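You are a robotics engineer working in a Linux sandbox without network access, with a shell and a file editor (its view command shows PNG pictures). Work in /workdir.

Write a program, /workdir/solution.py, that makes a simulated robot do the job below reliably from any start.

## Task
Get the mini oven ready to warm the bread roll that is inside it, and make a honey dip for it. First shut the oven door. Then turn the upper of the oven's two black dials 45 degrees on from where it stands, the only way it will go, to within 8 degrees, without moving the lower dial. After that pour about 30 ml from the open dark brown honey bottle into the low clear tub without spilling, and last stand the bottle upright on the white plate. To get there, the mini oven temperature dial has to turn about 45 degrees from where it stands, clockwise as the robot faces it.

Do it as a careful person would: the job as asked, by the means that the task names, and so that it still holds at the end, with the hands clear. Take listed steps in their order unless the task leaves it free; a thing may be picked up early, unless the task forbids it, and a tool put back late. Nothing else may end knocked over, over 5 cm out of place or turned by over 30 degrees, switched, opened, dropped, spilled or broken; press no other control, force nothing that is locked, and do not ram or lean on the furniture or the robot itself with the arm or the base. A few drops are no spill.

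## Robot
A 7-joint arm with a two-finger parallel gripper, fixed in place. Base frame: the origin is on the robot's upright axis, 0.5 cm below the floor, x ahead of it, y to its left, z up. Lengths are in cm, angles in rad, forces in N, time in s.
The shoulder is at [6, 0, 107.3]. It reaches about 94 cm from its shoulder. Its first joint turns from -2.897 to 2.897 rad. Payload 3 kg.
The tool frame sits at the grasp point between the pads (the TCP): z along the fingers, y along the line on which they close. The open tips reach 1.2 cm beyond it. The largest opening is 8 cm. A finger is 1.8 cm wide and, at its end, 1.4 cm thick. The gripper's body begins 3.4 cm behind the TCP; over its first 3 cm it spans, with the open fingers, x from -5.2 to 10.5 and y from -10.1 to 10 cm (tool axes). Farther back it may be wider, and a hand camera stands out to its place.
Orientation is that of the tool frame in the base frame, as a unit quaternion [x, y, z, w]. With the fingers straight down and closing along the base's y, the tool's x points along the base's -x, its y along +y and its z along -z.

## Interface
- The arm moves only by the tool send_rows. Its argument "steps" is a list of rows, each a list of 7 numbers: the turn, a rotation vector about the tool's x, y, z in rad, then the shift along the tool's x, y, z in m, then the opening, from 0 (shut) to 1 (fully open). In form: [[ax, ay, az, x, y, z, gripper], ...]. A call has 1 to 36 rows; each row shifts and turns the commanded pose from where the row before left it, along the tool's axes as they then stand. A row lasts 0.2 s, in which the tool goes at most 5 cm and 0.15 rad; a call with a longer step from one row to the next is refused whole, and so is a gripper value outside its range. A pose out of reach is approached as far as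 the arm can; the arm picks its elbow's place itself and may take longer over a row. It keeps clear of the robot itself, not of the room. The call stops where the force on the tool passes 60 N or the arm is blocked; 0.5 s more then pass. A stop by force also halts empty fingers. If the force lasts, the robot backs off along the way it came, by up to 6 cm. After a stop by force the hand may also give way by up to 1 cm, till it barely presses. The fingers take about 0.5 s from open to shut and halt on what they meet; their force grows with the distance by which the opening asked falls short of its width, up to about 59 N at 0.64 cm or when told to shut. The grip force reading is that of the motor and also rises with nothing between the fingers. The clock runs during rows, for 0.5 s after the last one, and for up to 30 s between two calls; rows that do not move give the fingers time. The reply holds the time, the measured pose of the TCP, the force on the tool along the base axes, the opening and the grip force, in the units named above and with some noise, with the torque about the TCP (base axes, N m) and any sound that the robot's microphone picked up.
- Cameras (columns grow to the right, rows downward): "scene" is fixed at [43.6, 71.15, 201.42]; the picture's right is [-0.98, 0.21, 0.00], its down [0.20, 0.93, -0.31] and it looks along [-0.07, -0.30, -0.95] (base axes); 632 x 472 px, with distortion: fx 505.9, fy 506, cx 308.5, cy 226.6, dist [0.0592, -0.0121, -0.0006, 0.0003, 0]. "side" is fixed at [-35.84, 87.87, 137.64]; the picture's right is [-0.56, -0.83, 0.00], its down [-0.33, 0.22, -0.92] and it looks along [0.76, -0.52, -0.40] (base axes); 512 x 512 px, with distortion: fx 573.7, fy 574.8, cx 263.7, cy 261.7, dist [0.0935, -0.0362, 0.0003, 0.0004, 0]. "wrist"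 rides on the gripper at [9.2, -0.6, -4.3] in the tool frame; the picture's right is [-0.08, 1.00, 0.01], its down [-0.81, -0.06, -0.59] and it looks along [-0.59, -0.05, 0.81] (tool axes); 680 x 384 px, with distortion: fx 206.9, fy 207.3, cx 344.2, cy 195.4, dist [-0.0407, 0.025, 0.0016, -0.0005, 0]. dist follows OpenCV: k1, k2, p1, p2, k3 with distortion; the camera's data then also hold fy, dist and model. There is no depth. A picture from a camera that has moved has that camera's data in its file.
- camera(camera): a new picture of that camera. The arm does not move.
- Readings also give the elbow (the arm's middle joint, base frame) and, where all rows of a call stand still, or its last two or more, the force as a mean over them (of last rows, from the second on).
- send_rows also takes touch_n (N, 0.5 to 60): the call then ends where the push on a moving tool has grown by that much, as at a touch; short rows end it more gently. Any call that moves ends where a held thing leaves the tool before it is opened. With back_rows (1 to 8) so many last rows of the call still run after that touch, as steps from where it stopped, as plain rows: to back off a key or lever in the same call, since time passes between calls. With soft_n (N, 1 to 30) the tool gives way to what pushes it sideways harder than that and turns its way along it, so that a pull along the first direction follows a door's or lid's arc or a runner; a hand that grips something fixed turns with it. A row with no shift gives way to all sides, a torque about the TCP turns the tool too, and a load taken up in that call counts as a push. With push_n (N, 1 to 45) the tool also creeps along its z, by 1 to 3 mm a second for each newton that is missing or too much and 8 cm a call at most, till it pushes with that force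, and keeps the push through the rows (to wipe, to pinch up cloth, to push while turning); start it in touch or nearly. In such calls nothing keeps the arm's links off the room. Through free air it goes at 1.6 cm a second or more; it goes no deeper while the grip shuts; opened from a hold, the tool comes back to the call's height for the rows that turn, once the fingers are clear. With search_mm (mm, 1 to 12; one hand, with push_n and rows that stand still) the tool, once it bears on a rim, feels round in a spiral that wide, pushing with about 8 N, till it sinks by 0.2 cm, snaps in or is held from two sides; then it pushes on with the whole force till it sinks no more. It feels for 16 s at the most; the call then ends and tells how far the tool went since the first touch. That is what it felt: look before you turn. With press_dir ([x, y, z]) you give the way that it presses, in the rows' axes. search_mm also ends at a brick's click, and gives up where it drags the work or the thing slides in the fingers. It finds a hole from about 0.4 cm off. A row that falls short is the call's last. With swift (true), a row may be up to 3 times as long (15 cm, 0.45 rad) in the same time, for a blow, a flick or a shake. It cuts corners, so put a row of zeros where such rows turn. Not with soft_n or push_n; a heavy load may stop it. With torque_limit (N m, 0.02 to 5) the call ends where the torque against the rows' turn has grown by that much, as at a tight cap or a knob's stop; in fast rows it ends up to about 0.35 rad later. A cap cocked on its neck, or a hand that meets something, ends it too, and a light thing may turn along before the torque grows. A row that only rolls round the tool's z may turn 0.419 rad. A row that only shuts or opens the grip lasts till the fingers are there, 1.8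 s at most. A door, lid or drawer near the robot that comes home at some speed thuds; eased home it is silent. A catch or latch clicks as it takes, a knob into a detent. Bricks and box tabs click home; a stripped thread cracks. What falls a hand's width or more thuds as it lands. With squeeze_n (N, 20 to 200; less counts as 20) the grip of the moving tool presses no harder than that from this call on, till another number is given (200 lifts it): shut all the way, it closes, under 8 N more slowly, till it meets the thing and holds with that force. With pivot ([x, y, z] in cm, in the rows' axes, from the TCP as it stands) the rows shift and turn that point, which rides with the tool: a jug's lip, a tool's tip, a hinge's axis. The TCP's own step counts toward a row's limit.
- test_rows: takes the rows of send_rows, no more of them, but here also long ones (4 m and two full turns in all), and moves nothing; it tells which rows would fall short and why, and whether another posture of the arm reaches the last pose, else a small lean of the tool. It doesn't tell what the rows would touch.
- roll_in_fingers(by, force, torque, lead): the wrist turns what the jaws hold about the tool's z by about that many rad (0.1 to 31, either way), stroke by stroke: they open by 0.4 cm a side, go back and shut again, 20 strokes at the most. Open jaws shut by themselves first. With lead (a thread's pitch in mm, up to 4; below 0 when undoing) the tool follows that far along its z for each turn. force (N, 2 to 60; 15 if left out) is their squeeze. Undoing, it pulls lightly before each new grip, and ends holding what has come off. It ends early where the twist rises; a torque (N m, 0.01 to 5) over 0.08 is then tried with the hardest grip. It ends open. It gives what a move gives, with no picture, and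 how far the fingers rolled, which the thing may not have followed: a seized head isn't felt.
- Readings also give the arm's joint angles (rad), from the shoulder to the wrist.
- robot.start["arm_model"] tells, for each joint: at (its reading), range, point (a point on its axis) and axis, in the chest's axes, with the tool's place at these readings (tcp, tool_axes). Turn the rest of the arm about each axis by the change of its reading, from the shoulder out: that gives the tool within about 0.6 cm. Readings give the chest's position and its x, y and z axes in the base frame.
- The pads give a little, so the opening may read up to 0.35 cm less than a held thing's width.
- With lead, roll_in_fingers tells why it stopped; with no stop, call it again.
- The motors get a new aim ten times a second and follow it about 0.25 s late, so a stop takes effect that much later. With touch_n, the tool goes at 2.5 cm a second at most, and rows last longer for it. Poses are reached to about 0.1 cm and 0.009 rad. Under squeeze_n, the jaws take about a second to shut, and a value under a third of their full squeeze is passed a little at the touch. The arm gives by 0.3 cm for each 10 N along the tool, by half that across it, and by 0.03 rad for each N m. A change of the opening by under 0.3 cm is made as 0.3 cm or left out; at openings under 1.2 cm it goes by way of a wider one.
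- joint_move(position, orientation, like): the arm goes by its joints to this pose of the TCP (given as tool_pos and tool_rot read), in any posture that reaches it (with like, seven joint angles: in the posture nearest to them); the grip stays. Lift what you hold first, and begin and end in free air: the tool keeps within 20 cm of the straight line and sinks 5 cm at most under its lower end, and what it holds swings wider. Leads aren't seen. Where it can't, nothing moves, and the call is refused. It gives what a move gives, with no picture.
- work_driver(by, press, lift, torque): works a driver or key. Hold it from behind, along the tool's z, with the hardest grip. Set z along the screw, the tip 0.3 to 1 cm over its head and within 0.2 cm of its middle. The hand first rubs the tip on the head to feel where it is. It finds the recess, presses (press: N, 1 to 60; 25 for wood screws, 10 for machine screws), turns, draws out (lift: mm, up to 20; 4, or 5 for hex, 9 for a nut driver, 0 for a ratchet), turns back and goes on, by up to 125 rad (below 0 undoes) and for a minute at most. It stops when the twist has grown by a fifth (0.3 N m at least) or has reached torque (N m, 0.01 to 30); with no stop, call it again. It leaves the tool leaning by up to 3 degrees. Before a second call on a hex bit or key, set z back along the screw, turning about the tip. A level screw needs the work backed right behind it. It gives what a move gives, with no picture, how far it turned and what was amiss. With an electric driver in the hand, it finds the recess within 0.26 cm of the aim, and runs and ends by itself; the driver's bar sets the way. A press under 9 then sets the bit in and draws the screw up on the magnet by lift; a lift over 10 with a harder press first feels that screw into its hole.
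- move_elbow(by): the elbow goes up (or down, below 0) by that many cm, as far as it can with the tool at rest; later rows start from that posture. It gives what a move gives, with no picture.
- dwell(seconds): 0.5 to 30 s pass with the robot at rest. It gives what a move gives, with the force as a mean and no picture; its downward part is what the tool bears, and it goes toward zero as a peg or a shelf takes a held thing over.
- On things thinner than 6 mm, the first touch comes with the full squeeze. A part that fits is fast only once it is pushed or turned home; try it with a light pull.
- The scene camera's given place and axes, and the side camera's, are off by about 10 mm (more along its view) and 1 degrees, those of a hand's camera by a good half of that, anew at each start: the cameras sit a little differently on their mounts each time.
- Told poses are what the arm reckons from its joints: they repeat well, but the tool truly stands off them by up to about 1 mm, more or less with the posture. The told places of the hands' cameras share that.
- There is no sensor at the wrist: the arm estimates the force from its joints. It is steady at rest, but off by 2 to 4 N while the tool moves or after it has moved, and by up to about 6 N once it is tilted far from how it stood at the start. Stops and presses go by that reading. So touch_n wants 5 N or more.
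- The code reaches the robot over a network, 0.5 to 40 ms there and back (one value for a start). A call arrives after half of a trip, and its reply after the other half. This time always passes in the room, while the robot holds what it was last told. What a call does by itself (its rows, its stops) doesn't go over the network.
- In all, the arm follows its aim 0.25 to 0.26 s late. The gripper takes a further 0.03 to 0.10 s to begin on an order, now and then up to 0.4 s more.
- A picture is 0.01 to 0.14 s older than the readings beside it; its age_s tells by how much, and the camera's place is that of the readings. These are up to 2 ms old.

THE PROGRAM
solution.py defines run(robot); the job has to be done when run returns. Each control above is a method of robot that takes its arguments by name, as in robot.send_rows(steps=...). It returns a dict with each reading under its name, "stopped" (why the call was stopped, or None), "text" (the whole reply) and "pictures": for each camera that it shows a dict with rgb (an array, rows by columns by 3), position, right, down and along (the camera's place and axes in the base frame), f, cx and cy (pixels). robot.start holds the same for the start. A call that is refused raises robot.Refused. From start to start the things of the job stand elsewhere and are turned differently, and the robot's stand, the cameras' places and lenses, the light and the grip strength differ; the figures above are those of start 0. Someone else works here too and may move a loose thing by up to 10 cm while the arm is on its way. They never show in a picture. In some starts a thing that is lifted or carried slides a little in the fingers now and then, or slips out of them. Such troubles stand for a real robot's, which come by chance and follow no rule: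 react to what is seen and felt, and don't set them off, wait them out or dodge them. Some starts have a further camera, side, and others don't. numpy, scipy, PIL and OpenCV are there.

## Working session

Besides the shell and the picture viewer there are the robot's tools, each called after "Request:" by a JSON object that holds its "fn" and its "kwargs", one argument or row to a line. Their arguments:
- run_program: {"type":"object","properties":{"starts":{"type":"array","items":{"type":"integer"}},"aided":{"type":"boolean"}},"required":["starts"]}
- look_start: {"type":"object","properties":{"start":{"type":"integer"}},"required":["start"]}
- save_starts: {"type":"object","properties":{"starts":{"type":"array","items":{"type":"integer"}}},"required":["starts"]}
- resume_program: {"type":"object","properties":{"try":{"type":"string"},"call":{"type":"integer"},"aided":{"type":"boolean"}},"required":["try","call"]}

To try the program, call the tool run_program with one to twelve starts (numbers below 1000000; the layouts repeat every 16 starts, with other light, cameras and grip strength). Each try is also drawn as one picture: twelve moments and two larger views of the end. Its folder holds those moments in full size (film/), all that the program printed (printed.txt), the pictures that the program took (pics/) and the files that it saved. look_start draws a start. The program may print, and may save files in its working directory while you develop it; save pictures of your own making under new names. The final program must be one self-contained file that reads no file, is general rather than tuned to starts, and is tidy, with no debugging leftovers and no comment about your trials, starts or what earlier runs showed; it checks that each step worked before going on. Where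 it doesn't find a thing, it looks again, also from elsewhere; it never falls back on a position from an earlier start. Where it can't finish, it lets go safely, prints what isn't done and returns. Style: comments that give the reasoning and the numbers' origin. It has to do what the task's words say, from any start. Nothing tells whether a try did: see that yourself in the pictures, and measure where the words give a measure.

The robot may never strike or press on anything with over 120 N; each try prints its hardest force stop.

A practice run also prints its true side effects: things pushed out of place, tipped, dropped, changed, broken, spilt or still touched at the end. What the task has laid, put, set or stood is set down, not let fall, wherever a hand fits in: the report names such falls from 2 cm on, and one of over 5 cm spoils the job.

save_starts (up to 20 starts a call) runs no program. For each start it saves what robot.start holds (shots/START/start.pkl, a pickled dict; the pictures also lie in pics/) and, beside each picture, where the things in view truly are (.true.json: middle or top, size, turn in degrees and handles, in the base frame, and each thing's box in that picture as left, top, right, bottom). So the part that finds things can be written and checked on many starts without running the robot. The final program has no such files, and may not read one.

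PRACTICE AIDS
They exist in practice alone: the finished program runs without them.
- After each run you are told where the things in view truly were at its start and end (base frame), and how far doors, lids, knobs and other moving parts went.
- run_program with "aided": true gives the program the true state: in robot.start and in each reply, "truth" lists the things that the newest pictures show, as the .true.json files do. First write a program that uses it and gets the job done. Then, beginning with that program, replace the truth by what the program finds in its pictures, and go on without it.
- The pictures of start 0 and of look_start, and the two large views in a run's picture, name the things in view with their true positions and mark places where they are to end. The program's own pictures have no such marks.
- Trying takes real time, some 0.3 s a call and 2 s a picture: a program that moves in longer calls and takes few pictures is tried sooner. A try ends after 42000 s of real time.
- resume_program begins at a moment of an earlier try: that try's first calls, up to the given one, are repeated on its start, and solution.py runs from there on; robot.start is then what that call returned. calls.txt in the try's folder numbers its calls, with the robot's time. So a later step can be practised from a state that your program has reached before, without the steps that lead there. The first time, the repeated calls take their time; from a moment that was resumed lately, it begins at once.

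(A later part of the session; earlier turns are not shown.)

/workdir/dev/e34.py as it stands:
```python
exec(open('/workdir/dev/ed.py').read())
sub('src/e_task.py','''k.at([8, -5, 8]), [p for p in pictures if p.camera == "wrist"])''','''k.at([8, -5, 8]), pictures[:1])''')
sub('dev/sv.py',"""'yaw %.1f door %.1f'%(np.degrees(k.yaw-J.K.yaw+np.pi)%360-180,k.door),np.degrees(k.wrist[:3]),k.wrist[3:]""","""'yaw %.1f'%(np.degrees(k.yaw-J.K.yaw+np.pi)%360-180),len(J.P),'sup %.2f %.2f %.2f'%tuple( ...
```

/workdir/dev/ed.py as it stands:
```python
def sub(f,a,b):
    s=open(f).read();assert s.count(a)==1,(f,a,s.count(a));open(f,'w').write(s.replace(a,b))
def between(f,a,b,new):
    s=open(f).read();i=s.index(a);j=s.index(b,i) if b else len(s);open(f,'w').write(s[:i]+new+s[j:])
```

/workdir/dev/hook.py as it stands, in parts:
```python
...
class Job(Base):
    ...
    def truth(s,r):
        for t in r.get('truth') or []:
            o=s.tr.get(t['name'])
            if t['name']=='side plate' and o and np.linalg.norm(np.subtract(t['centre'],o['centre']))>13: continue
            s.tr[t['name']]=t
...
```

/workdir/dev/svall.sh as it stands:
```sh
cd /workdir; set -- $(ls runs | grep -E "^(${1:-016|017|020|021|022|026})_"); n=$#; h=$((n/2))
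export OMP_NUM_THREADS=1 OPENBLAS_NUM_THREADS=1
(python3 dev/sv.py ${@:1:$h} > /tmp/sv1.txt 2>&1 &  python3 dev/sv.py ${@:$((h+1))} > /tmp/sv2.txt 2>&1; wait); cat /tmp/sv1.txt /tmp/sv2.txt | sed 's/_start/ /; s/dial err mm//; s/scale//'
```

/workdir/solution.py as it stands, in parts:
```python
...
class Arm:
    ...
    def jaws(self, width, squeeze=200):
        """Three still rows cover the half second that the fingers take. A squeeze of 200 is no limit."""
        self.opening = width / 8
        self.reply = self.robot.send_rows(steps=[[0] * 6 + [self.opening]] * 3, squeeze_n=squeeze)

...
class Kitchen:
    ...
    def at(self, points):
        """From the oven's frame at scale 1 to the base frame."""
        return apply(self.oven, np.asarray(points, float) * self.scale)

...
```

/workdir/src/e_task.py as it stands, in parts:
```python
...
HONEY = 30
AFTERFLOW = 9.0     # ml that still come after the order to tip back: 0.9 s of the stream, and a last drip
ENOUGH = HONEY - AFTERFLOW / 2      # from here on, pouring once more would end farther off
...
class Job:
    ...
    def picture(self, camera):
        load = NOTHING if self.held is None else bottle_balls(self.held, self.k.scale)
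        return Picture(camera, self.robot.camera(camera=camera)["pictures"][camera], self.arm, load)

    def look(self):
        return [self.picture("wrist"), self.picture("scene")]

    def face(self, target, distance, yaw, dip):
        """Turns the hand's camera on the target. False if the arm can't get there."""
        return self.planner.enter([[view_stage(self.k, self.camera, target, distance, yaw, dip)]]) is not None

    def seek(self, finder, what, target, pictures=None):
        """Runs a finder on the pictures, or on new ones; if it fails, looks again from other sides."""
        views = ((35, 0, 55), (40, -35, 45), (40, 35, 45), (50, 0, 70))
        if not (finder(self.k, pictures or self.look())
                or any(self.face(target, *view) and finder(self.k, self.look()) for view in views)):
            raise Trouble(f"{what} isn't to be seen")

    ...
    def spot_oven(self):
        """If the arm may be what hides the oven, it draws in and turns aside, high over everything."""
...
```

```bash
cd /workdir; cat dev/lev2.py; cat dev/dose2.py; cat dev/ends2.py; ls runs/022_start304 runs/022_start304/pics | head -80 | tr '\n' ' '
```

```text
# lev2.py run:x,y,z ... : wrist view of tub after the pour (unaided runs), ticks every 0.5 cm on near (blue) and far (green) wall
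exec(open('/workdir/dev/off.py').read())
ims=[];names=[]
for a in sys.argv[1:]:
    run,c=a.split(':');n=int(run.split('start')[1]);arm,k,_=setup(n%16);c=np.array(eval(c));d=c-3*k.scale*UP-k.tub
    k.hinge=k.hinge+d;k.tub=k.tub+d;k.toaster=k.toaster+d;k.bottle=None
    fs=sorted(glob.glob(f'runs/{run}/pics/*_wrist.png'));calls=open(f'runs/{run}/calls.txt').read().splitlines();last=max(int(l.split()[0]) for l in calls if 'dwell' in l)
    f=[f for f in fs if int(f.split('/')[-1][:3])>last][1];p=Picture('wrist',pic(f),arm);p.arm_balls=(np.zeros((1,1,3)),np.zeros(1))
    rim=lambda k,p:ring(k.tub+5.9*k.scale*UP,np.eye(3),4.85*k.scale,BRIGHT_LINE)
    find(k,'tub',rim,k.tub+grid(*[(-2,2,.4)]*3),.4,[p],dict(tub=(1,1,1)),0)
    n=350;o=p.eye(k);X=k.tub+2.5*UP;R=aim(X-o,np.cross(X-o,UP));g=np.linspace(-8,8,n)
    im=cv2.remap(pic(f)['rgb'][...,::-1].copy(),p.project(k,X+g[None,:,None]*R[:,0]+g[:,None,None]*R[:,1])[0].astype(np.float32),None,cv2.INTER_CUBIC)
    d=unit(level(o-X))
    for h in (0,.5,1,1.5,2):
        for sgn in (1,-1):
            c=(k.tub+(h*UP+sgn*d*(3.72+h*.165))*k.scale-o)@R;x,y=(c[:2]/c[2]*np.linalg.norm(X-o)+8)/16*(n-1);x+=sgn*10
            cv2.line(im,(int(x)-(9 if h%1==0 else 4),int(y)),(int(x)+(9 if h%1==0 else 4),int(y)),(255,0,0) if sgn>0 else (0,160,0))
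    ims.append(im);names.append(run)
mont(ims,min(4,len(ims)),'viz/b.png',1,names)
# dose2.py run:x,y,z .. : scene crops during dosing in unaided runs
exec(open('/workdir/dev/off.py').read())
ims=[];names=[];N=9
for a in sys.argv[1:]:
    run,c=a.split(':');c=np.array(eval(c))
    calls=[l.split() for l in open(f'runs/{run}/calls.txt') if l[0].isdigit()];idx=[i+1 for i,l in enumerate(calls) if l[3]=='dwell'][-N:]
    fs=[f for f in sorted(glob.glob(f'runs/{run}/pics/*.png')) if '/000_' not in f];F=dict(zip([i for i,l in enumerate(calls) if l[3]=='camera'],fs))
    for i in idx:
        p=pic(F[i])
        if i==idx[0]:
            q=pic(F[idx[-1]]);x,y=proj(p,c-2*UP)[0].astype(int);w=q['rgb'][y-30:y+30,x-30:x+30].astype(float);m=np.argwhere((w[...,1]>1.6*w[...,2]+20));y,x=(m.mean(0)+(y-30,x-30)).astype(int)
        ims.append(cv2.resize(p['rgb'][y-30:y+30,x-30:x+30,::-1],(170,170),interpolation=cv2.INTER_CUBIC));names.append(run[-3:]+' '+calls[i][1]+('*' if calls[i-2][3]=='send_rows' else ''))
mont(ims,N,'viz/a.png',1,names)

import time
def low_stage(k,camera,yaws):
    ways=[]
    for yaw,dip,roll,dist in itertools.product(yaws,(1,5,10),(-90,-135,90,135,180),(15,18,22)):
        z=k.axes(yaw,dip)[:,2];C=pose(aim(z,np.cross(z,UP))@rot([0,0,np.radians(roll)]),k.tub+0.8*UP-dist*z)
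        T=C@inv(camera);ways.append(Way([shifted(T,14*UP),T,shifted(T,14*UP)],0.25*dip+0.15*dist+0.03*abs(yaw-yaws[0]),(yaw,dip,roll,dist)))
    return ways,[Leg()]*3
def meas(h,p):
    r=_meas(h,p);J.log[-1]['k']=dict(vars(h.k));t=np.degrees(np.arccos((J.arm.tool@J.held)[2,2]));J.log[-1]['tag']='dose %.1f %.1f'%(t,h.ml);return r
Heap.measure=meas

def watch_flow(s,h):
    n=len(s.log);m=h.ml;Base.watch_flow(s,h);note('nod',s.log[-1]['tag'].split()[1],'%.1f:'%m,*[l['tag'].split()[2] for l in s.log[n:]])
Job.watch_flow=watch_flow
def stand(s):
    print('ml %.1f'%s.poured)
    s.face(s.k.tub,22,-10,75);s.tag='top0';s.picture('wrist');s.picture('scene');s.tag='low0'
    for yaws in ((0,15,-15,30,-30),(-55,-70,-40),(55,70,40)):
        try: w=s.approach([[low_stage(s.k,s.camera,yaws)]],'tub')
        except Trouble: continue
        s.arm.move(w.poses[1],step=2);s.picture('wrist');s.arm.move(w.poses[2])
Job.stand_on_plate=stand
Job.turn_dial=lambda s:None
runs/022_start304: calls.txt film film.png pics printed.txt solution.py  runs/022_start304/pics: 000_scene.json 000_scene.png 000_side.json 000_side.png 000_wrist.json 000_wrist.png 002_scene.json 002_scene.png 005_wrist.json 005_wrist.png 006_scene.json 006_scene.png 008_wrist.json 008_wrist.png 011_wrist.json 011_wrist.png 013_wrist.json 013_wrist.png 016_wrist.json 016_wrist.png 028_wrist.json 028_wrist.png 029_scene.json 029_scene.png 030_wrist.json 030_wrist.png 031_scene.json 031_scene.png 034_wrist.json 034_wrist.png 035_scene.json 035_scene.png 038_wrist.json 038_wrist.png 039_scene.json 039_scene.png 053_wrist.json 053_wrist.png 054_scene.json 054_scene.png 056_wrist.json 056_wrist.png 070_wrist.json 070_wrist.png 072_wrist.json 072_wrist.png 073_scene.json 073_scene.png 075_wrist.json 075_wrist.png 076_scene.json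 076_scene.png 079_wrist.json 079_wrist.png 080_scene.json 080_scene.png 083_wrist.json 083_wrist.png 084_scene.json 084_scene.png 093_scene.json 093_scene.png 096_scene.json 096_scene.png 097_scene.json 097_scene.png 098_scene.json 098_scene.png 099_scene.json 099_scene.png 103_scene.json 
```

```bash
cd /workdir && A=$(python3 - <<'E'
import sys;sys.path.insert(0,'dev');import tab
print(' '.join('022_start%d:%s'%(n,','.join(map(str,tab.truth(n)['portion tub']['centre']))) for n in (304,305,306,307,308,309,310,311,317,318,319)))
E
); python3 dev/lev2.py $A
```

```text
(no output)
```

View /workdir/viz/b.png

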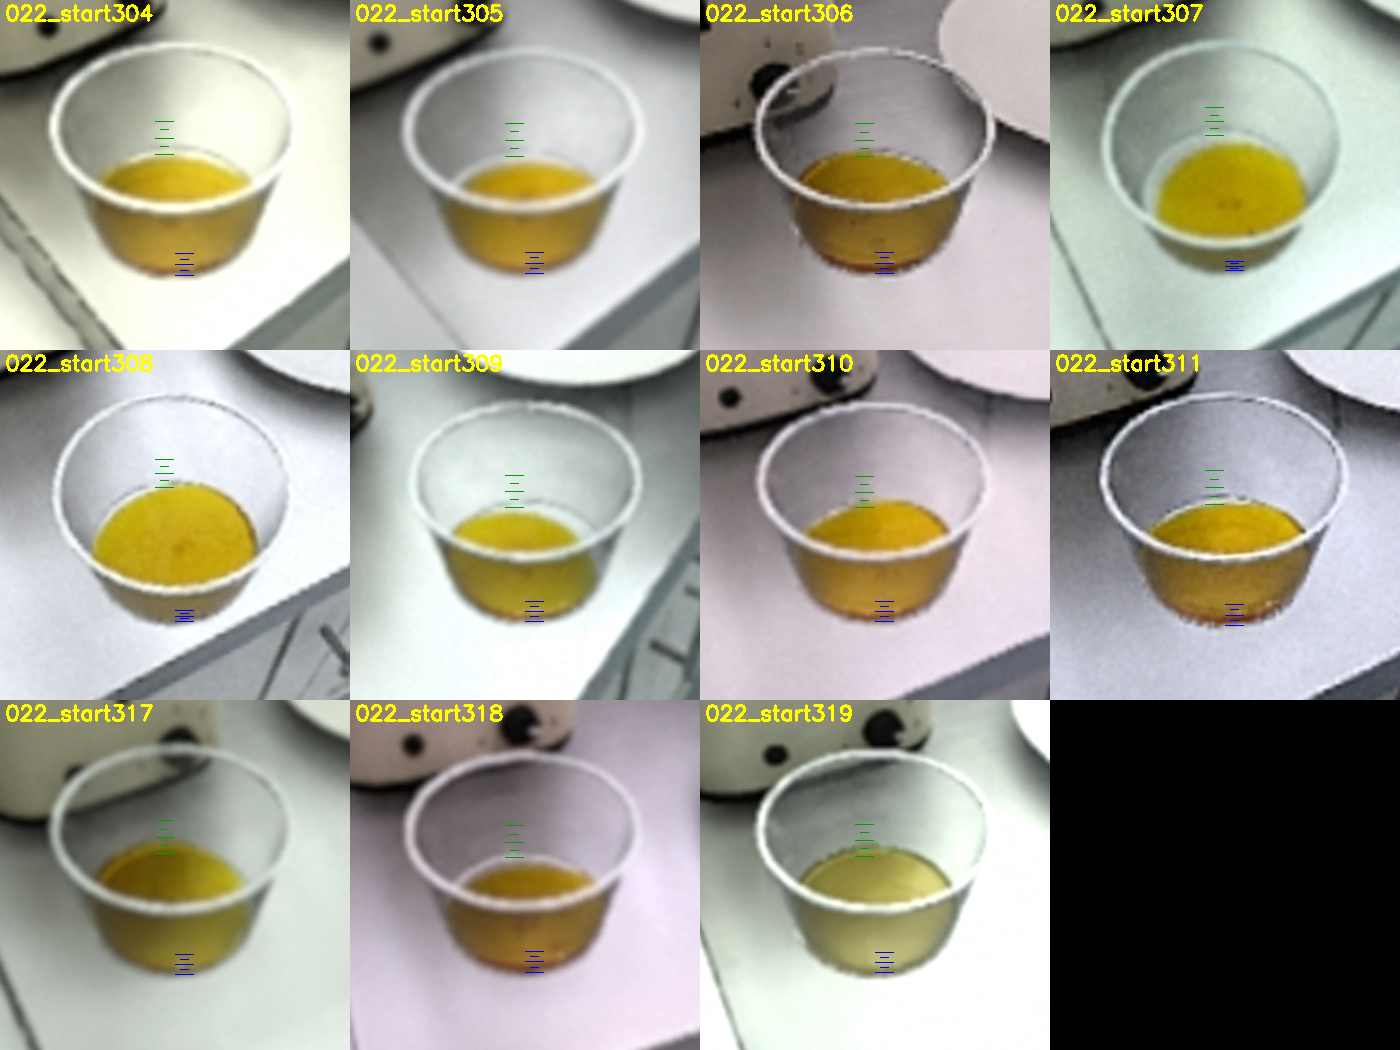

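```bash
cd /workdir && python3 - <<'E'
exec(open('/workdir/dev/ed.py').read())
sub('src/e_task.py','AFTERFLOW = 9.0     # ml that still come after the order to tip back: 0.9 s of the stream, and a last drip','AFTERFLOW = 10.0    # ml that still come after the order to tip back: a second of the stream, and a last drip')
E
cat src/*.py > solution.py; cp solution.py dev/final_027.py; awk 'length>120' solution.py; python3 -m pyflakes solution.py 2>&1 | head
export OMP_NUM_THREADS=1 OPENBLAS_NUM_THREADS=1; (timeout 560 python3 dev/dry.py 0 3 8 > /tmp/d1.txt 2>&1 & timeout 560 python3 dev/dry.py 9 10 11 > /tmp/d2.txt 2>&1; wait); cat /tmp/d1.txt /tmp/d2.txt | cut -c1-200; sed -n 60,92p src/e_task.py
```

```text
python3.13: No module named pyflakes
0 (-45, -1, 18) Done, with about 30 ml of honey in the tub.
vis 1.00 33s
3 (-45, -1, 18) Done, with about 30 ml of honey in the tub.
vis 0.80 30s
8 (-45, -1, 18) Done, with about 30 ml of honey in the tub.
vis 0.79 26s
9 (-60, -1, 18) Done, with about 30 ml of honey in the tub.
vis 1.00 32s
10 (-60, -1, 18) Done, with about 30 ml of honey in the tub.
vis 0.99 27s
11 (-30, 1, 16) Done, with about 30 ml of honey in the tub.
vis 0.64 28s
            arm.move(drawn_in, turned(drawn_in, -0.4 * UP, shoulder))
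        raise Trouble("the oven isn't to be seen")

    def survey(self):
        """Finds all the things. Since their shapes and the fingers' places are known, views from
        several sides also tell how the cameras really sit, which takes the error from 1 cm to 0.2."""
        k = self.k
        self.arm.jaws(8)
        self.spot_oven()
        self.face(k.at([8, -5, 8]), 50, 0, 50)
        pictures, rough = self.look(), k.hinge
        self.seek(find_oven, "the oven", k.at([8, -5, 8]), pictures[:1])
        for target, view in (([0, -5, 8], (38, -20, 42)), ([45, -3, 0], (42, 20, 52)), ([45, -3, 0], (42, -25, 50))):
            self.face(k.at(target), *view)
            pictures.append(self.picture("wrist"))
        self.seek(find_fingers, "the gripper", k.at([8, -5, 8]), pictures)
        self.seek(find_oven, "the oven", k.at([8, -5, 8]), pictures[:1])
        k.scene = np.r_[0, 0, 0, (k.hinge - rough) @ pictures[1].told[:3, :3]]
        free, outlines = dict(OVEN_FREEDOM, scale=0.03, **CAMERA_FREEDOM), [oven_with_door, finger_outline]
        fit(k, free, outlines, pictures, (8, 6, 4, 3))
        self.seek(find_plate, "the white plate", k.at([60, 0, 0]), pictures)
        self.seek(find_tub, "the tub", k.at([45, -5, 0]), pictures)
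        self.seek(find_toaster, "the toaster, which the hand has to pass,", k.at([45, 5, 5]), pictures)
        self.seek(find_bottle, "the honey bottle", k.at([20, -5, 5]), pictures)
        self.face(k.tub, 30, -10, 55)
        pictures.append(self.picture("wrist"))
        fit(k, dict(free, plate=1, tub=1, bottle=1), outlines + [plate_outline, tub_outline, bottle_outline], pictures)
        k.bottle = k.ground(k.bottle)

    def approach(self, choices, what):
        """Swings to the start of the best of several chains of stages, and gives its first way. If there is
        none, it goes by a place high in front of the oven, and as the last resort makes do with less room."""
        planner = self.planner
```

```bash
cd /workdir && cat src/b_plan.py
```

```text
# ---------------------------------------------------------------- shapes

# The things' shapes, measured in pictures. All of them are multiplied by one scale,
# which is found anew from the oven's size. The oven's frame has its origin on the
# door's hinge, x to the right along the hinge, y into the oven and z up.
OVEN_LOW, OVEN_HIGH = (-21.0, -0.2, -2.2), (21.9, 30.5, 23.5)
DOOR_LOW, DOOR_HIGH = (-21.6, -0.6, 0), (13.9, 0.8, 23.4)
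COUNTER_FRONT = -17.5
BAR, BAR_RADIUS, BAR_HALF = np.array([-4.2, -4.35, 21.55]), 0.6, 12.2   # handle of the shut door
DIAL, LOWER_DIAL = np.array([18.2, -0.35, 17.1]), np.array([18.2, -0.35, 7.2])
DIAL_RADIUS, DIAL_DRUM, DIAL_FIN = 1.5, 1.1, 2.55   # drum and fin stand out this far
BOTTLE_HEIGHT, BODY_RADIUS, NECK_RADIUS = 17.7, 3.8, 1.55
TUB_HEIGHT, TUB_RADIUS, TUB_RIM, TUB_FLOOR = 6.0, 5.0, 4.85, 3.8
PLATE_HEIGHT, PLATE_RADIUS, PLATE_FLOOR = 2.0, 9.9, 0.55
TOASTER = np.array([8.1, 13.4, 19.1])   # half width, half length, height

# The hand as balls (x, y, z, radius in the tool frame): its body and the body's corners,
# the box under it, the camera on its stalk, and the wrist with its side grip.
HAND = np.array(
    [[0, y, -5.6, 2.2] for y in np.linspace(-8, 8, 9)]
    + [[0, y, -8.3, 2.6] for y in np.linspace(-7.8, 7.8, 5)]
    + [[x, y, -4.4, 1.0] for x in (-1, 1) for y in (-9, -3, 0, 3, 9)]
    + [[-3.9, y, z, 1.6] for y in (-1, 1) for z in (-6.2, -8.4)]
    + [[9.2, 0, -5.5, 2.0], [6.5, 0, -7.0, 1.0], [4.5, 0, -8.2, 1.0]])
WRIST = np.array([[0, 0, -12.5, 4.5], [-4.6, -4.6, -12.3, 2.8], [0, 0, -17, 4.6], [0, 0, -22, 5.0]])
NOTHING = np.empty((0, 4))


def finger_balls(width):
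    return np.array([[0, side * (width / 2 + y), z, r]
                     for side in (-1, 1) for y, z, r in ((0.5, 0.2, 1.1), (1.3, -2.0, 1.4))])


def bottle_balls(held, scale):
    """The bottle as balls; held is the pose of its foot in the tool frame."""
    balls = np.array([[0, 0, z, r] for z, r in ((3.9, 3.9), (7, 3.8), (10.5, 4.0), (14.2, 3.3), (16.8, 1.8))]
                     + [[2.6 * np.cos(a), 2.6 * np.sin(a), 1.1, 1.4] for a in np.arange(6) * np.pi / 3]) * scale
    return np.column_stack([apply(held, balls[:, :3]), balls[:, 3]])


def link_balls(points, axes):
    """Centres and radii of balls over the upper arm, elbow, forearm and wrist joint."""
    shoulder, elbow, wrist = points[:, 1], points[:, 3], points[:, 4]
    upper, hinge, fore, side = (axes[:, j] for j in (2, 3, 4, 5))
    centres = [shoulder + 19 * upper, shoulder + 26 * upper, elbow + 5.5 * hinge, elbow - 5.5 * hinge,
               wrist - 32 * fore, wrist - 24 * fore, wrist - 16 * fore + 5 * side,
               wrist - 9 * fore + 9 * side, wrist + 7.5 * side, wrist]
    return np.stack(centres, 1), np.array([6, 6, 5.8, 5.8, 6, 6, 4, 3.5, 5.3, 5.3])


def arm_balls(kin, q, load):
    """For each posture, the centres of all the balls; their radii; the joints' axes."""
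    R, p, points, axes = kin.forward(q)
    links, link_radii = link_balls(points, axes)
    riding = np.vstack([WRIST, HAND, load])
    centres = np.concatenate([links, p[:, None] + riding[:, :3] @ R.transpose(0, 2, 1)], 1)
    return centres, np.r_[link_radii, riding[:, 3]], axes


def in_sight(centres, radii, eye, points):
    """For each posture, which of the points its balls leave in view. Balls right at the eye
    are the camera itself, and those right at a point are the thing that is looked at."""
    along = (centres - eye) @ unit(points - eye).T
    aside = ((centres - eye) ** 2).sum(-1)[..., None] - along ** 2
    between = (along > 4) & (along < np.linalg.norm(points - eye, axis=1) - 2.5)
    return ~(between & (aside < radii[:, None] ** 2)).any(1)


def box_gap(p, low, high):
    out = np.maximum(np.asarray(low) - p, p - high)
    return np.linalg.norm(np.maximum(out, 0), axis=-1) + np.minimum(out.max(-1), 0)


def rounded_box_gap(p, low, high, radius):
    return box_gap(p, np.add(low, radius), np.subtract(high, radius)) - radius


def can_gap(p, foot, radius, height):
    flat = np.stack([np.hypot(p[..., 0] - foot[0], p[..., 1] - foot[1]), p[..., 2] - foot[2]], -1)
    return box_gap(flat, (-radius, 0), (radius, height))


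def door_turn(degrees):
    """Takes points of the shut door to where they are at that opening."""
    return rot([np.radians(degrees), 0, 0])


@dataclass
class Kitchen:
    """What is known of the workplace. Loose things are given by the middle of their foot."""
    hinge: np.ndarray = None
    yaw: float = 0.0
    scale: float = 1.0
    door: float = 0.0               # degrees open
    bottle: np.ndarray = None
    tub: np.ndarray = None
    plate: np.ndarray = None
    toaster: np.ndarray = None
    toaster_size: np.ndarray = (1, 1, 1)
    wrist: np.ndarray = (0,) * 6    # how each camera sits off its told pose: turn and shift
    scene: np.ndarray = (0,) * 6

    @property
    def oven(self):
        return pose(rot(UP * self.yaw), self.hinge)

    def at(self, points):
        """From the oven's frame at scale 1 to the base frame."""
        return apply(self.oven, np.asarray(points, float) * self.scale)

    def local(self, points):
        return apply(inv(self.oven), points) / self.scale

    def axes(self, yaw, pitch):
        return self.oven[:3, :3] @ facing(yaw, pitch)

    @property
    def step(self):
        """Where the toaster's counter begins, which may be the higher one: half way to its lever."""
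        return (OVEN_HIGH[0] + self.local(self.toaster)[0]) / 2

    def hides(self, eye, points):
        """Which of the points lie behind the oven, the toaster or the bottle, seen from the eye."""
        p = self.local(points + np.geomspace(1, 25, 12)[:, None, None] * unit(eye - points))
        gap = box_gap(p, np.add(OVEN_LOW, (0, 1, 0)), OVEN_HIGH)
        if self.toaster is not None:
            on_toaster = (p - self.local(self.toaster)) / self.toaster_size
            gap = np.minimum(gap, box_gap(on_toaster, (-7.5, -12, 0), (7.5, 12, 18)))
        if self.bottle is not None:
            gap = np.minimum(gap, can_gap(p, self.local(self.bottle), BODY_RADIUS, 12))
        return (gap < -0.4).any(0)

    def gap(self, points, ignore=(), door=None):
        """Distance from each point to the nearest thing."""
        p = self.local(points)
        on_door = p @ door_turn(self.door if door is None else door)
        dial = np.array([DIAL_RADIUS, DIAL_FIN, DIAL_RADIUS])
        bar = np.array([BAR_HALF, BAR_RADIUS, BAR_RADIUS])
        parts = [("oven", box_gap, p, OVEN_LOW, OVEN_HIGH),
                 ("oven", box_gap, p, LOWER_DIAL - dial, LOWER_DIAL + dial),
                 ("dial", box_gap, p, DIAL - dial, DIAL + dial),
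                 ("door", box_gap, on_door, DOOR_LOW, DOOR_HIGH),
                 ("door", box_gap, on_door, BAR - bar, BAR + bar),
                 ("counter", box_gap, p, (-28, COUNTER_FRONT, -99), (300, 99, -12))]
        if self.toaster is None:
            # Till the things on the counter are found, all the room over it counts as taken.
            parts += [("others", box_gap, p, (-28, COUNTER_FRONT, -99), (300, 99, OVEN_HIGH[2]))]
        else:
            toaster, tub, plate = self.local([self.toaster, self.tub, self.plate])
            x, y, z = TOASTER * self.toaster_size
            top, on_toaster = tub[2], p - toaster
            parts += [("counter", box_gap, p, (-28, COUNTER_FRONT, -99), (self.step + 1, 99, OVEN_LOW[2])),
                      ("counter", box_gap, p, (self.step, COUNTER_FRONT, -99), (300, 99, top)),
                      ("toaster", rounded_box_gap, on_toaster, (-x, -y, -3), (x, y, z), 3),
                      ("toaster", box_gap, on_toaster, (-2.5, -y - 3.4, 0), (4, 0, 0.82 * z)),    # lever and knob
                      # Other people's things stand along the back and beyond the plate: keep out of there.
                      ("others", box_gap, p, (toaster[0], max(plate[1] + PLATE_RADIUS, 10), top), (300, 99, top + 30)),
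                      ("others", box_gap, p, (plate[0] + PLATE_RADIUS, COUNTER_FRONT, top), (300, 99, top + 5)),
                      ("others", box_gap, p, (plate[0] + 25, COUNTER_FRONT, top), (300, 99, top + 30)),
                      ("plate", can_gap, p, plate, PLATE_RADIUS, PLATE_HEIGHT),
                      ("tub", can_gap, p, tub, TUB_RADIUS, TUB_HEIGHT)]
        if self.bottle is not None:
            parts += [("bottle", can_gap, p, self.local(self.bottle), *size)
                      for size in ((BODY_RADIUS, 12.8), (3.3, 15.4), (NECK_RADIUS, BOTTLE_HEIGHT))]
        return self.scale * np.min([shape(*args) for name, shape, *args in parts if name not in ignore], 0)

    def ground(self, points):
        """The spots of the counters or the plate that lie under the points."""
        p = self.local(points)
        plate = self.local(self.plate)
        p[..., 2] = np.select([np.linalg.norm(level(p - plate), axis=-1) < PLATE_RADIUS, p[..., 0] > self.step],
                              [plate[2] + PLATE_FLOOR, plate[2]], OVEN_LOW[2])
        return self.at(p)


# ---------------------------------------------------------------- planning

@dataclass
class Way:
    """One way of doing a stage: the poses that the tool passes through."""
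    poses: list
    cost: float = 0.0
    detail: object = None


@dataclass
class Leg:
    """What holds on the stretch up to a pose: the balls that ride on the hand,
    the things that may be touched, the door's opening if it has changed by then,
    and the points that the scene camera should see at the end of it."""
    load: np.ndarray = field(default_factory=lambda: finger_balls(8))
    ignore: tuple = ()
    door: float = None
    watched: np.ndarray = None


class Planner:
    """Picks, among ways of doing a step, one that the joints allow and that leaves most room."""
    LEAST = np.array([0.5, 1.0, 0.04])     # to the kitchen (cm), to the robot itself (cm), to a joint's end (rad)
    BAREST = np.array([0.1, 0.5, 0.02])    # where nothing else goes; the balls are a little larger than the arm
    AMPLE = np.array([3.0, 4.0, 0.35])
    WEIGHT = np.array([3.0, 1.0, 1.0])

    def __init__(self, arm, kitchen):
        self.arm, self.kin, self.kitchen = arm, arm.kin, kitchen
        self.least = self.LEAST
        self.eye = np.array(arm.robot.start["pictures"]["scene"]["position"])

    def room(self, q, leg):
        """For each posture, the three kinds of room in the order of LEAST."""
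        balls, radii, axes = arm_balls(self.kin, q, leg.load)
        kitchen = self.kitchen.gap(balls, leg.ignore, leg.door) - radii
        # The robot's own stand: its top plate, its mast and the head on the mast.
        stand = np.min([box_gap(balls, (-18, -12, 0), (18, 22, 74)), can_gap(balls, (-14, 18, 74), 3, 90),
                        can_gap(balls, (-14, 18, 151), 10, 30)], 0) - radii
        outer, hand, fore = slice(6, None), slice(10 + len(WRIST), None), slice(5, 9)
        column = np.min([can_gap(balls[:, outer], self.kin.shoulder - 34 * UP, 7.5, 34)]
                        + [np.linalg.norm(balls[:, outer] - self.kin.shoulder - side * axes[:, 1:2], axis=-1) - 6.5
                           for side in (-7, 7)], 0) - radii[outer]
        forearm = (np.linalg.norm(balls[:, fore, None] - balls[:, None, hand], axis=-1)
                   - radii[fore, None] - radii[hand])
        own = np.min([stand.min(1), column.min(1), forearm.min((1, 2))], 0)
        return np.column_stack([kitchen.min(1), own, self.kin.margin(q)])

    def follow(self, q, poses, legs):
        """Runs each posture through its poses. Gives the last postures and a cost (inf if it fails)."""
        q, cost = q.copy(), np.zeros(len(q))
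        for k, leg in enumerate(legs):
            R, p = self.kin.forward(q)[:2]
            spin, shift = rotvec(R.transpose(0, 2, 1) @ poses[:, k, :3, :3]), poses[:, k, :3, 3] - p
            count = np.ceil(np.maximum(np.linalg.norm(shift, axis=1) / 3, np.linalg.norm(spin, axis=1) / 0.16) + 1e-6)
            least = np.tile(self.AMPLE, (len(q), 1))
            for i in itertools.count(1):
                now = np.flatnonzero(np.isfinite(cost) & (count >= i))
                if not len(now):
                    break
                part = i / count[now, None]
                R_goal = R[now] @ Rotation.from_rotvec(spin[now] * part).as_matrix()
                new, miss = self.kin.solve(q[now], R_goal, p[now] + shift[now] * part, 2)
                least[now] = np.minimum(least[now], self.room(new, leg))
                failed = (miss > 0.015) | (least[now] < self.least).any(1)
                cost[now] += np.where(failed, np.inf, 0.03 * np.linalg.norm(new - q[now], axis=1))
                q[now] = new
            cost += (1 - least / self.AMPLE) ** 3 @ self.WEIGHT
            if leg.watched is not None:
                seen = in_sight(*arm_balls(self.kin, q, leg.load)[:2], self.eye, leg.watched)
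                cost += 40 * (1 - seen.mean(1)) ** 2
        return q, cost

    def entries(self, first, leg, tries):
        """Postures at the first poses to which the joints can swing straight and in free air."""
        here = self.arm.joints
        way = np.repeat(np.arange(len(first)), tries)
        goal = first[way]
        # Guesses with the elbow up and the first joint roughly toward the goal.
        q = np.random.default_rng(0).uniform([-1, -0.8, -1, 1.5, -2.5, 0, -3.4], [1, 0.8, 1, 2.7, 2.5, 2, 1.8],
                                             (len(way), 7))
        q[:, 0] += np.arctan2(goal[:, 1, 3] - self.kin.shoulder[1], goal[:, 0, 3] - self.kin.shoulder[0])
        q[::tries] = here
        q, miss = self.kin.solve(q, goal[:, :3, :3], goal[:, :3, 3], 25)
        # A swing is quick and may stray from its line, so it is kept well off everything:
        # 2.5 cm at its end, and 5 cm half way. It also keeps inside joint_move's own limits
        # (20 cm aside, 5 cm down), so that the robot has no cause to take another way.
        end = np.array([2.5, 2.0, 0])
        start = np.minimum(self.room(here, leg)[0] - 0.3, end)
        good = (miss < 0.003) & (self.room(q, leg) >= np.maximum(end, self.LEAST)).all(1)
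        way, q, origin = way[good], q[good], self.arm.tool[:3, 3]
        for part in np.linspace(0, 1, 30)[1:-1]:
            if len(q):
                between = here + part * (q - here)
                line, gone = first[way, :3, 3] - origin + 1e-6, self.kin.forward(between)[1] - origin
                need = start + part * (end - start) + (2.5 * np.sin(np.pi * part) ** 2, 0, 0)
                good = ((self.room(between, leg) >= need).all(1) & (gone[:, 2] > np.minimum(line[:, 2], 0) - 4)
                        & (np.linalg.norm(np.cross(gone, unit(line)), axis=1) < 18))
                way, q = way[good], q[good]
        # What stands behind the robot isn't looked at, so the upper arm shouldn't lean far back.
        return way, q, 0.1 * np.linalg.norm(q - here, axis=1) + 3 * np.maximum(-0.9 - q[:, 1], 0)

    def search(self, stages, swing):
        """Beam search through stages, each (ways, legs). With swing, the arm may take any posture
        at the first pose. Gives (cost, first posture, first stage's way) for the best few."""
        ways, legs = stages[0]
        if swing:
            first = np.array([w.poses[0] for w in ways])
            choice, q, cost = self.entries(first, legs[0], int(np.clip(500 // len(ways), 4, 40)))
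        else:
            choice, q, cost = np.arange(len(ways)), np.tile(self.arm.joints, (len(ways), 1)), np.zeros(len(ways))
        origins, origin = [(posture, ways[k]) for posture, k in zip(q, choice)], np.arange(len(q))
        for n, (ways, legs) in enumerate(stages):
            if not len(q):
                break
            if n:
                choice = np.tile(np.arange(len(ways)), len(q))
                q, cost, origin = (np.repeat(a, len(ways), 0) for a in (q, cost, origin))
            q, more = self.follow(q, np.array([w.poses for w in ways])[choice], legs)
            cost = cost + more + np.array([w.cost for w in ways])[choice]
            best = np.argsort(cost)[:min(20, np.isfinite(cost).sum())]
            q, cost, origin = q[best], cost[best], origin[best]
        return [(c, *origins[k]) for c, k in zip(cost, origin)]

    def enter(self, choices):
        """Swings the arm to the start of the best of several chains of stages, and gives its first way,
        or None. The robot may refuse a swing, or end it in another posture, for which the plan doesn't hold."""
        for _ in range(3):
            plans = [plan for stages in choices for plan in self.search(stages, True)]
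            for _, posture, way in sorted(plans, key=lambda plan: plan[0]):
                with suppress(self.arm.robot.Refused):
                    self.arm.swing(way.poses[0], posture)
                    break
            else:
                break
            if np.abs(self.arm.joints - posture).max() < 0.3:
                return way
        return None
```

```bash
cd /workdir && python3 - <<'E'
exec(open('/workdir/dev/ed.py').read())
between('src/e_task.py','''        k = self.k
        self.arm.jaws(8)
        self.spot_oven()''','''        free, outlines = dict(OVEN''','''        k, front = self.k, (8, -5, 8)
        self.arm.jaws(8)
        self.spot_oven()
        self.face(k.at(front), 50, 0, 50)
        pictures, rough = self.look(), k.hinge
        self.seek(find_oven, "the oven", k.at(front), pictures[:1])
        for target, view in (([0, -5, 8], (38, -20, 42)), ([45, -3, 0], (42, 20, 52)), ([45, -3, 0], (42, -25, 50))):
            self.face(k.at(target), *view)
            pictures.append(self.picture("wrist"))
        # Against several backgrounds the fingers can't be mistaken. They place the hand's camera,
        # that places the oven anew, and the oven places the scene camera.
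        self.seek(find_fingers, "the gripper", k.at(front), pictures)
        self.seek(find_oven, "the oven", k.at(front), pictures[:1])
        k.scene = np.r_[0, 0, 0, (k.hinge - rough) @ pictures[1].told[:3, :3]]
''')
E
cat src/*.py > solution.py; cp solution.py dev/final_027.py; awk 'length>120' solution.py; python3 dev/sv.py 026_start312 022_start304
```

```text
026_start312 dial err mm [-1. -1. -0.] scale 0.981/0.975 yaw -0.3 7 sup 0.67 0.87 0.82
022_start304 dial err mm [-1.  1. -2.] scale 1.034/1.025 yaw 0.1 7 sup 0.71 0.99 0.77
```

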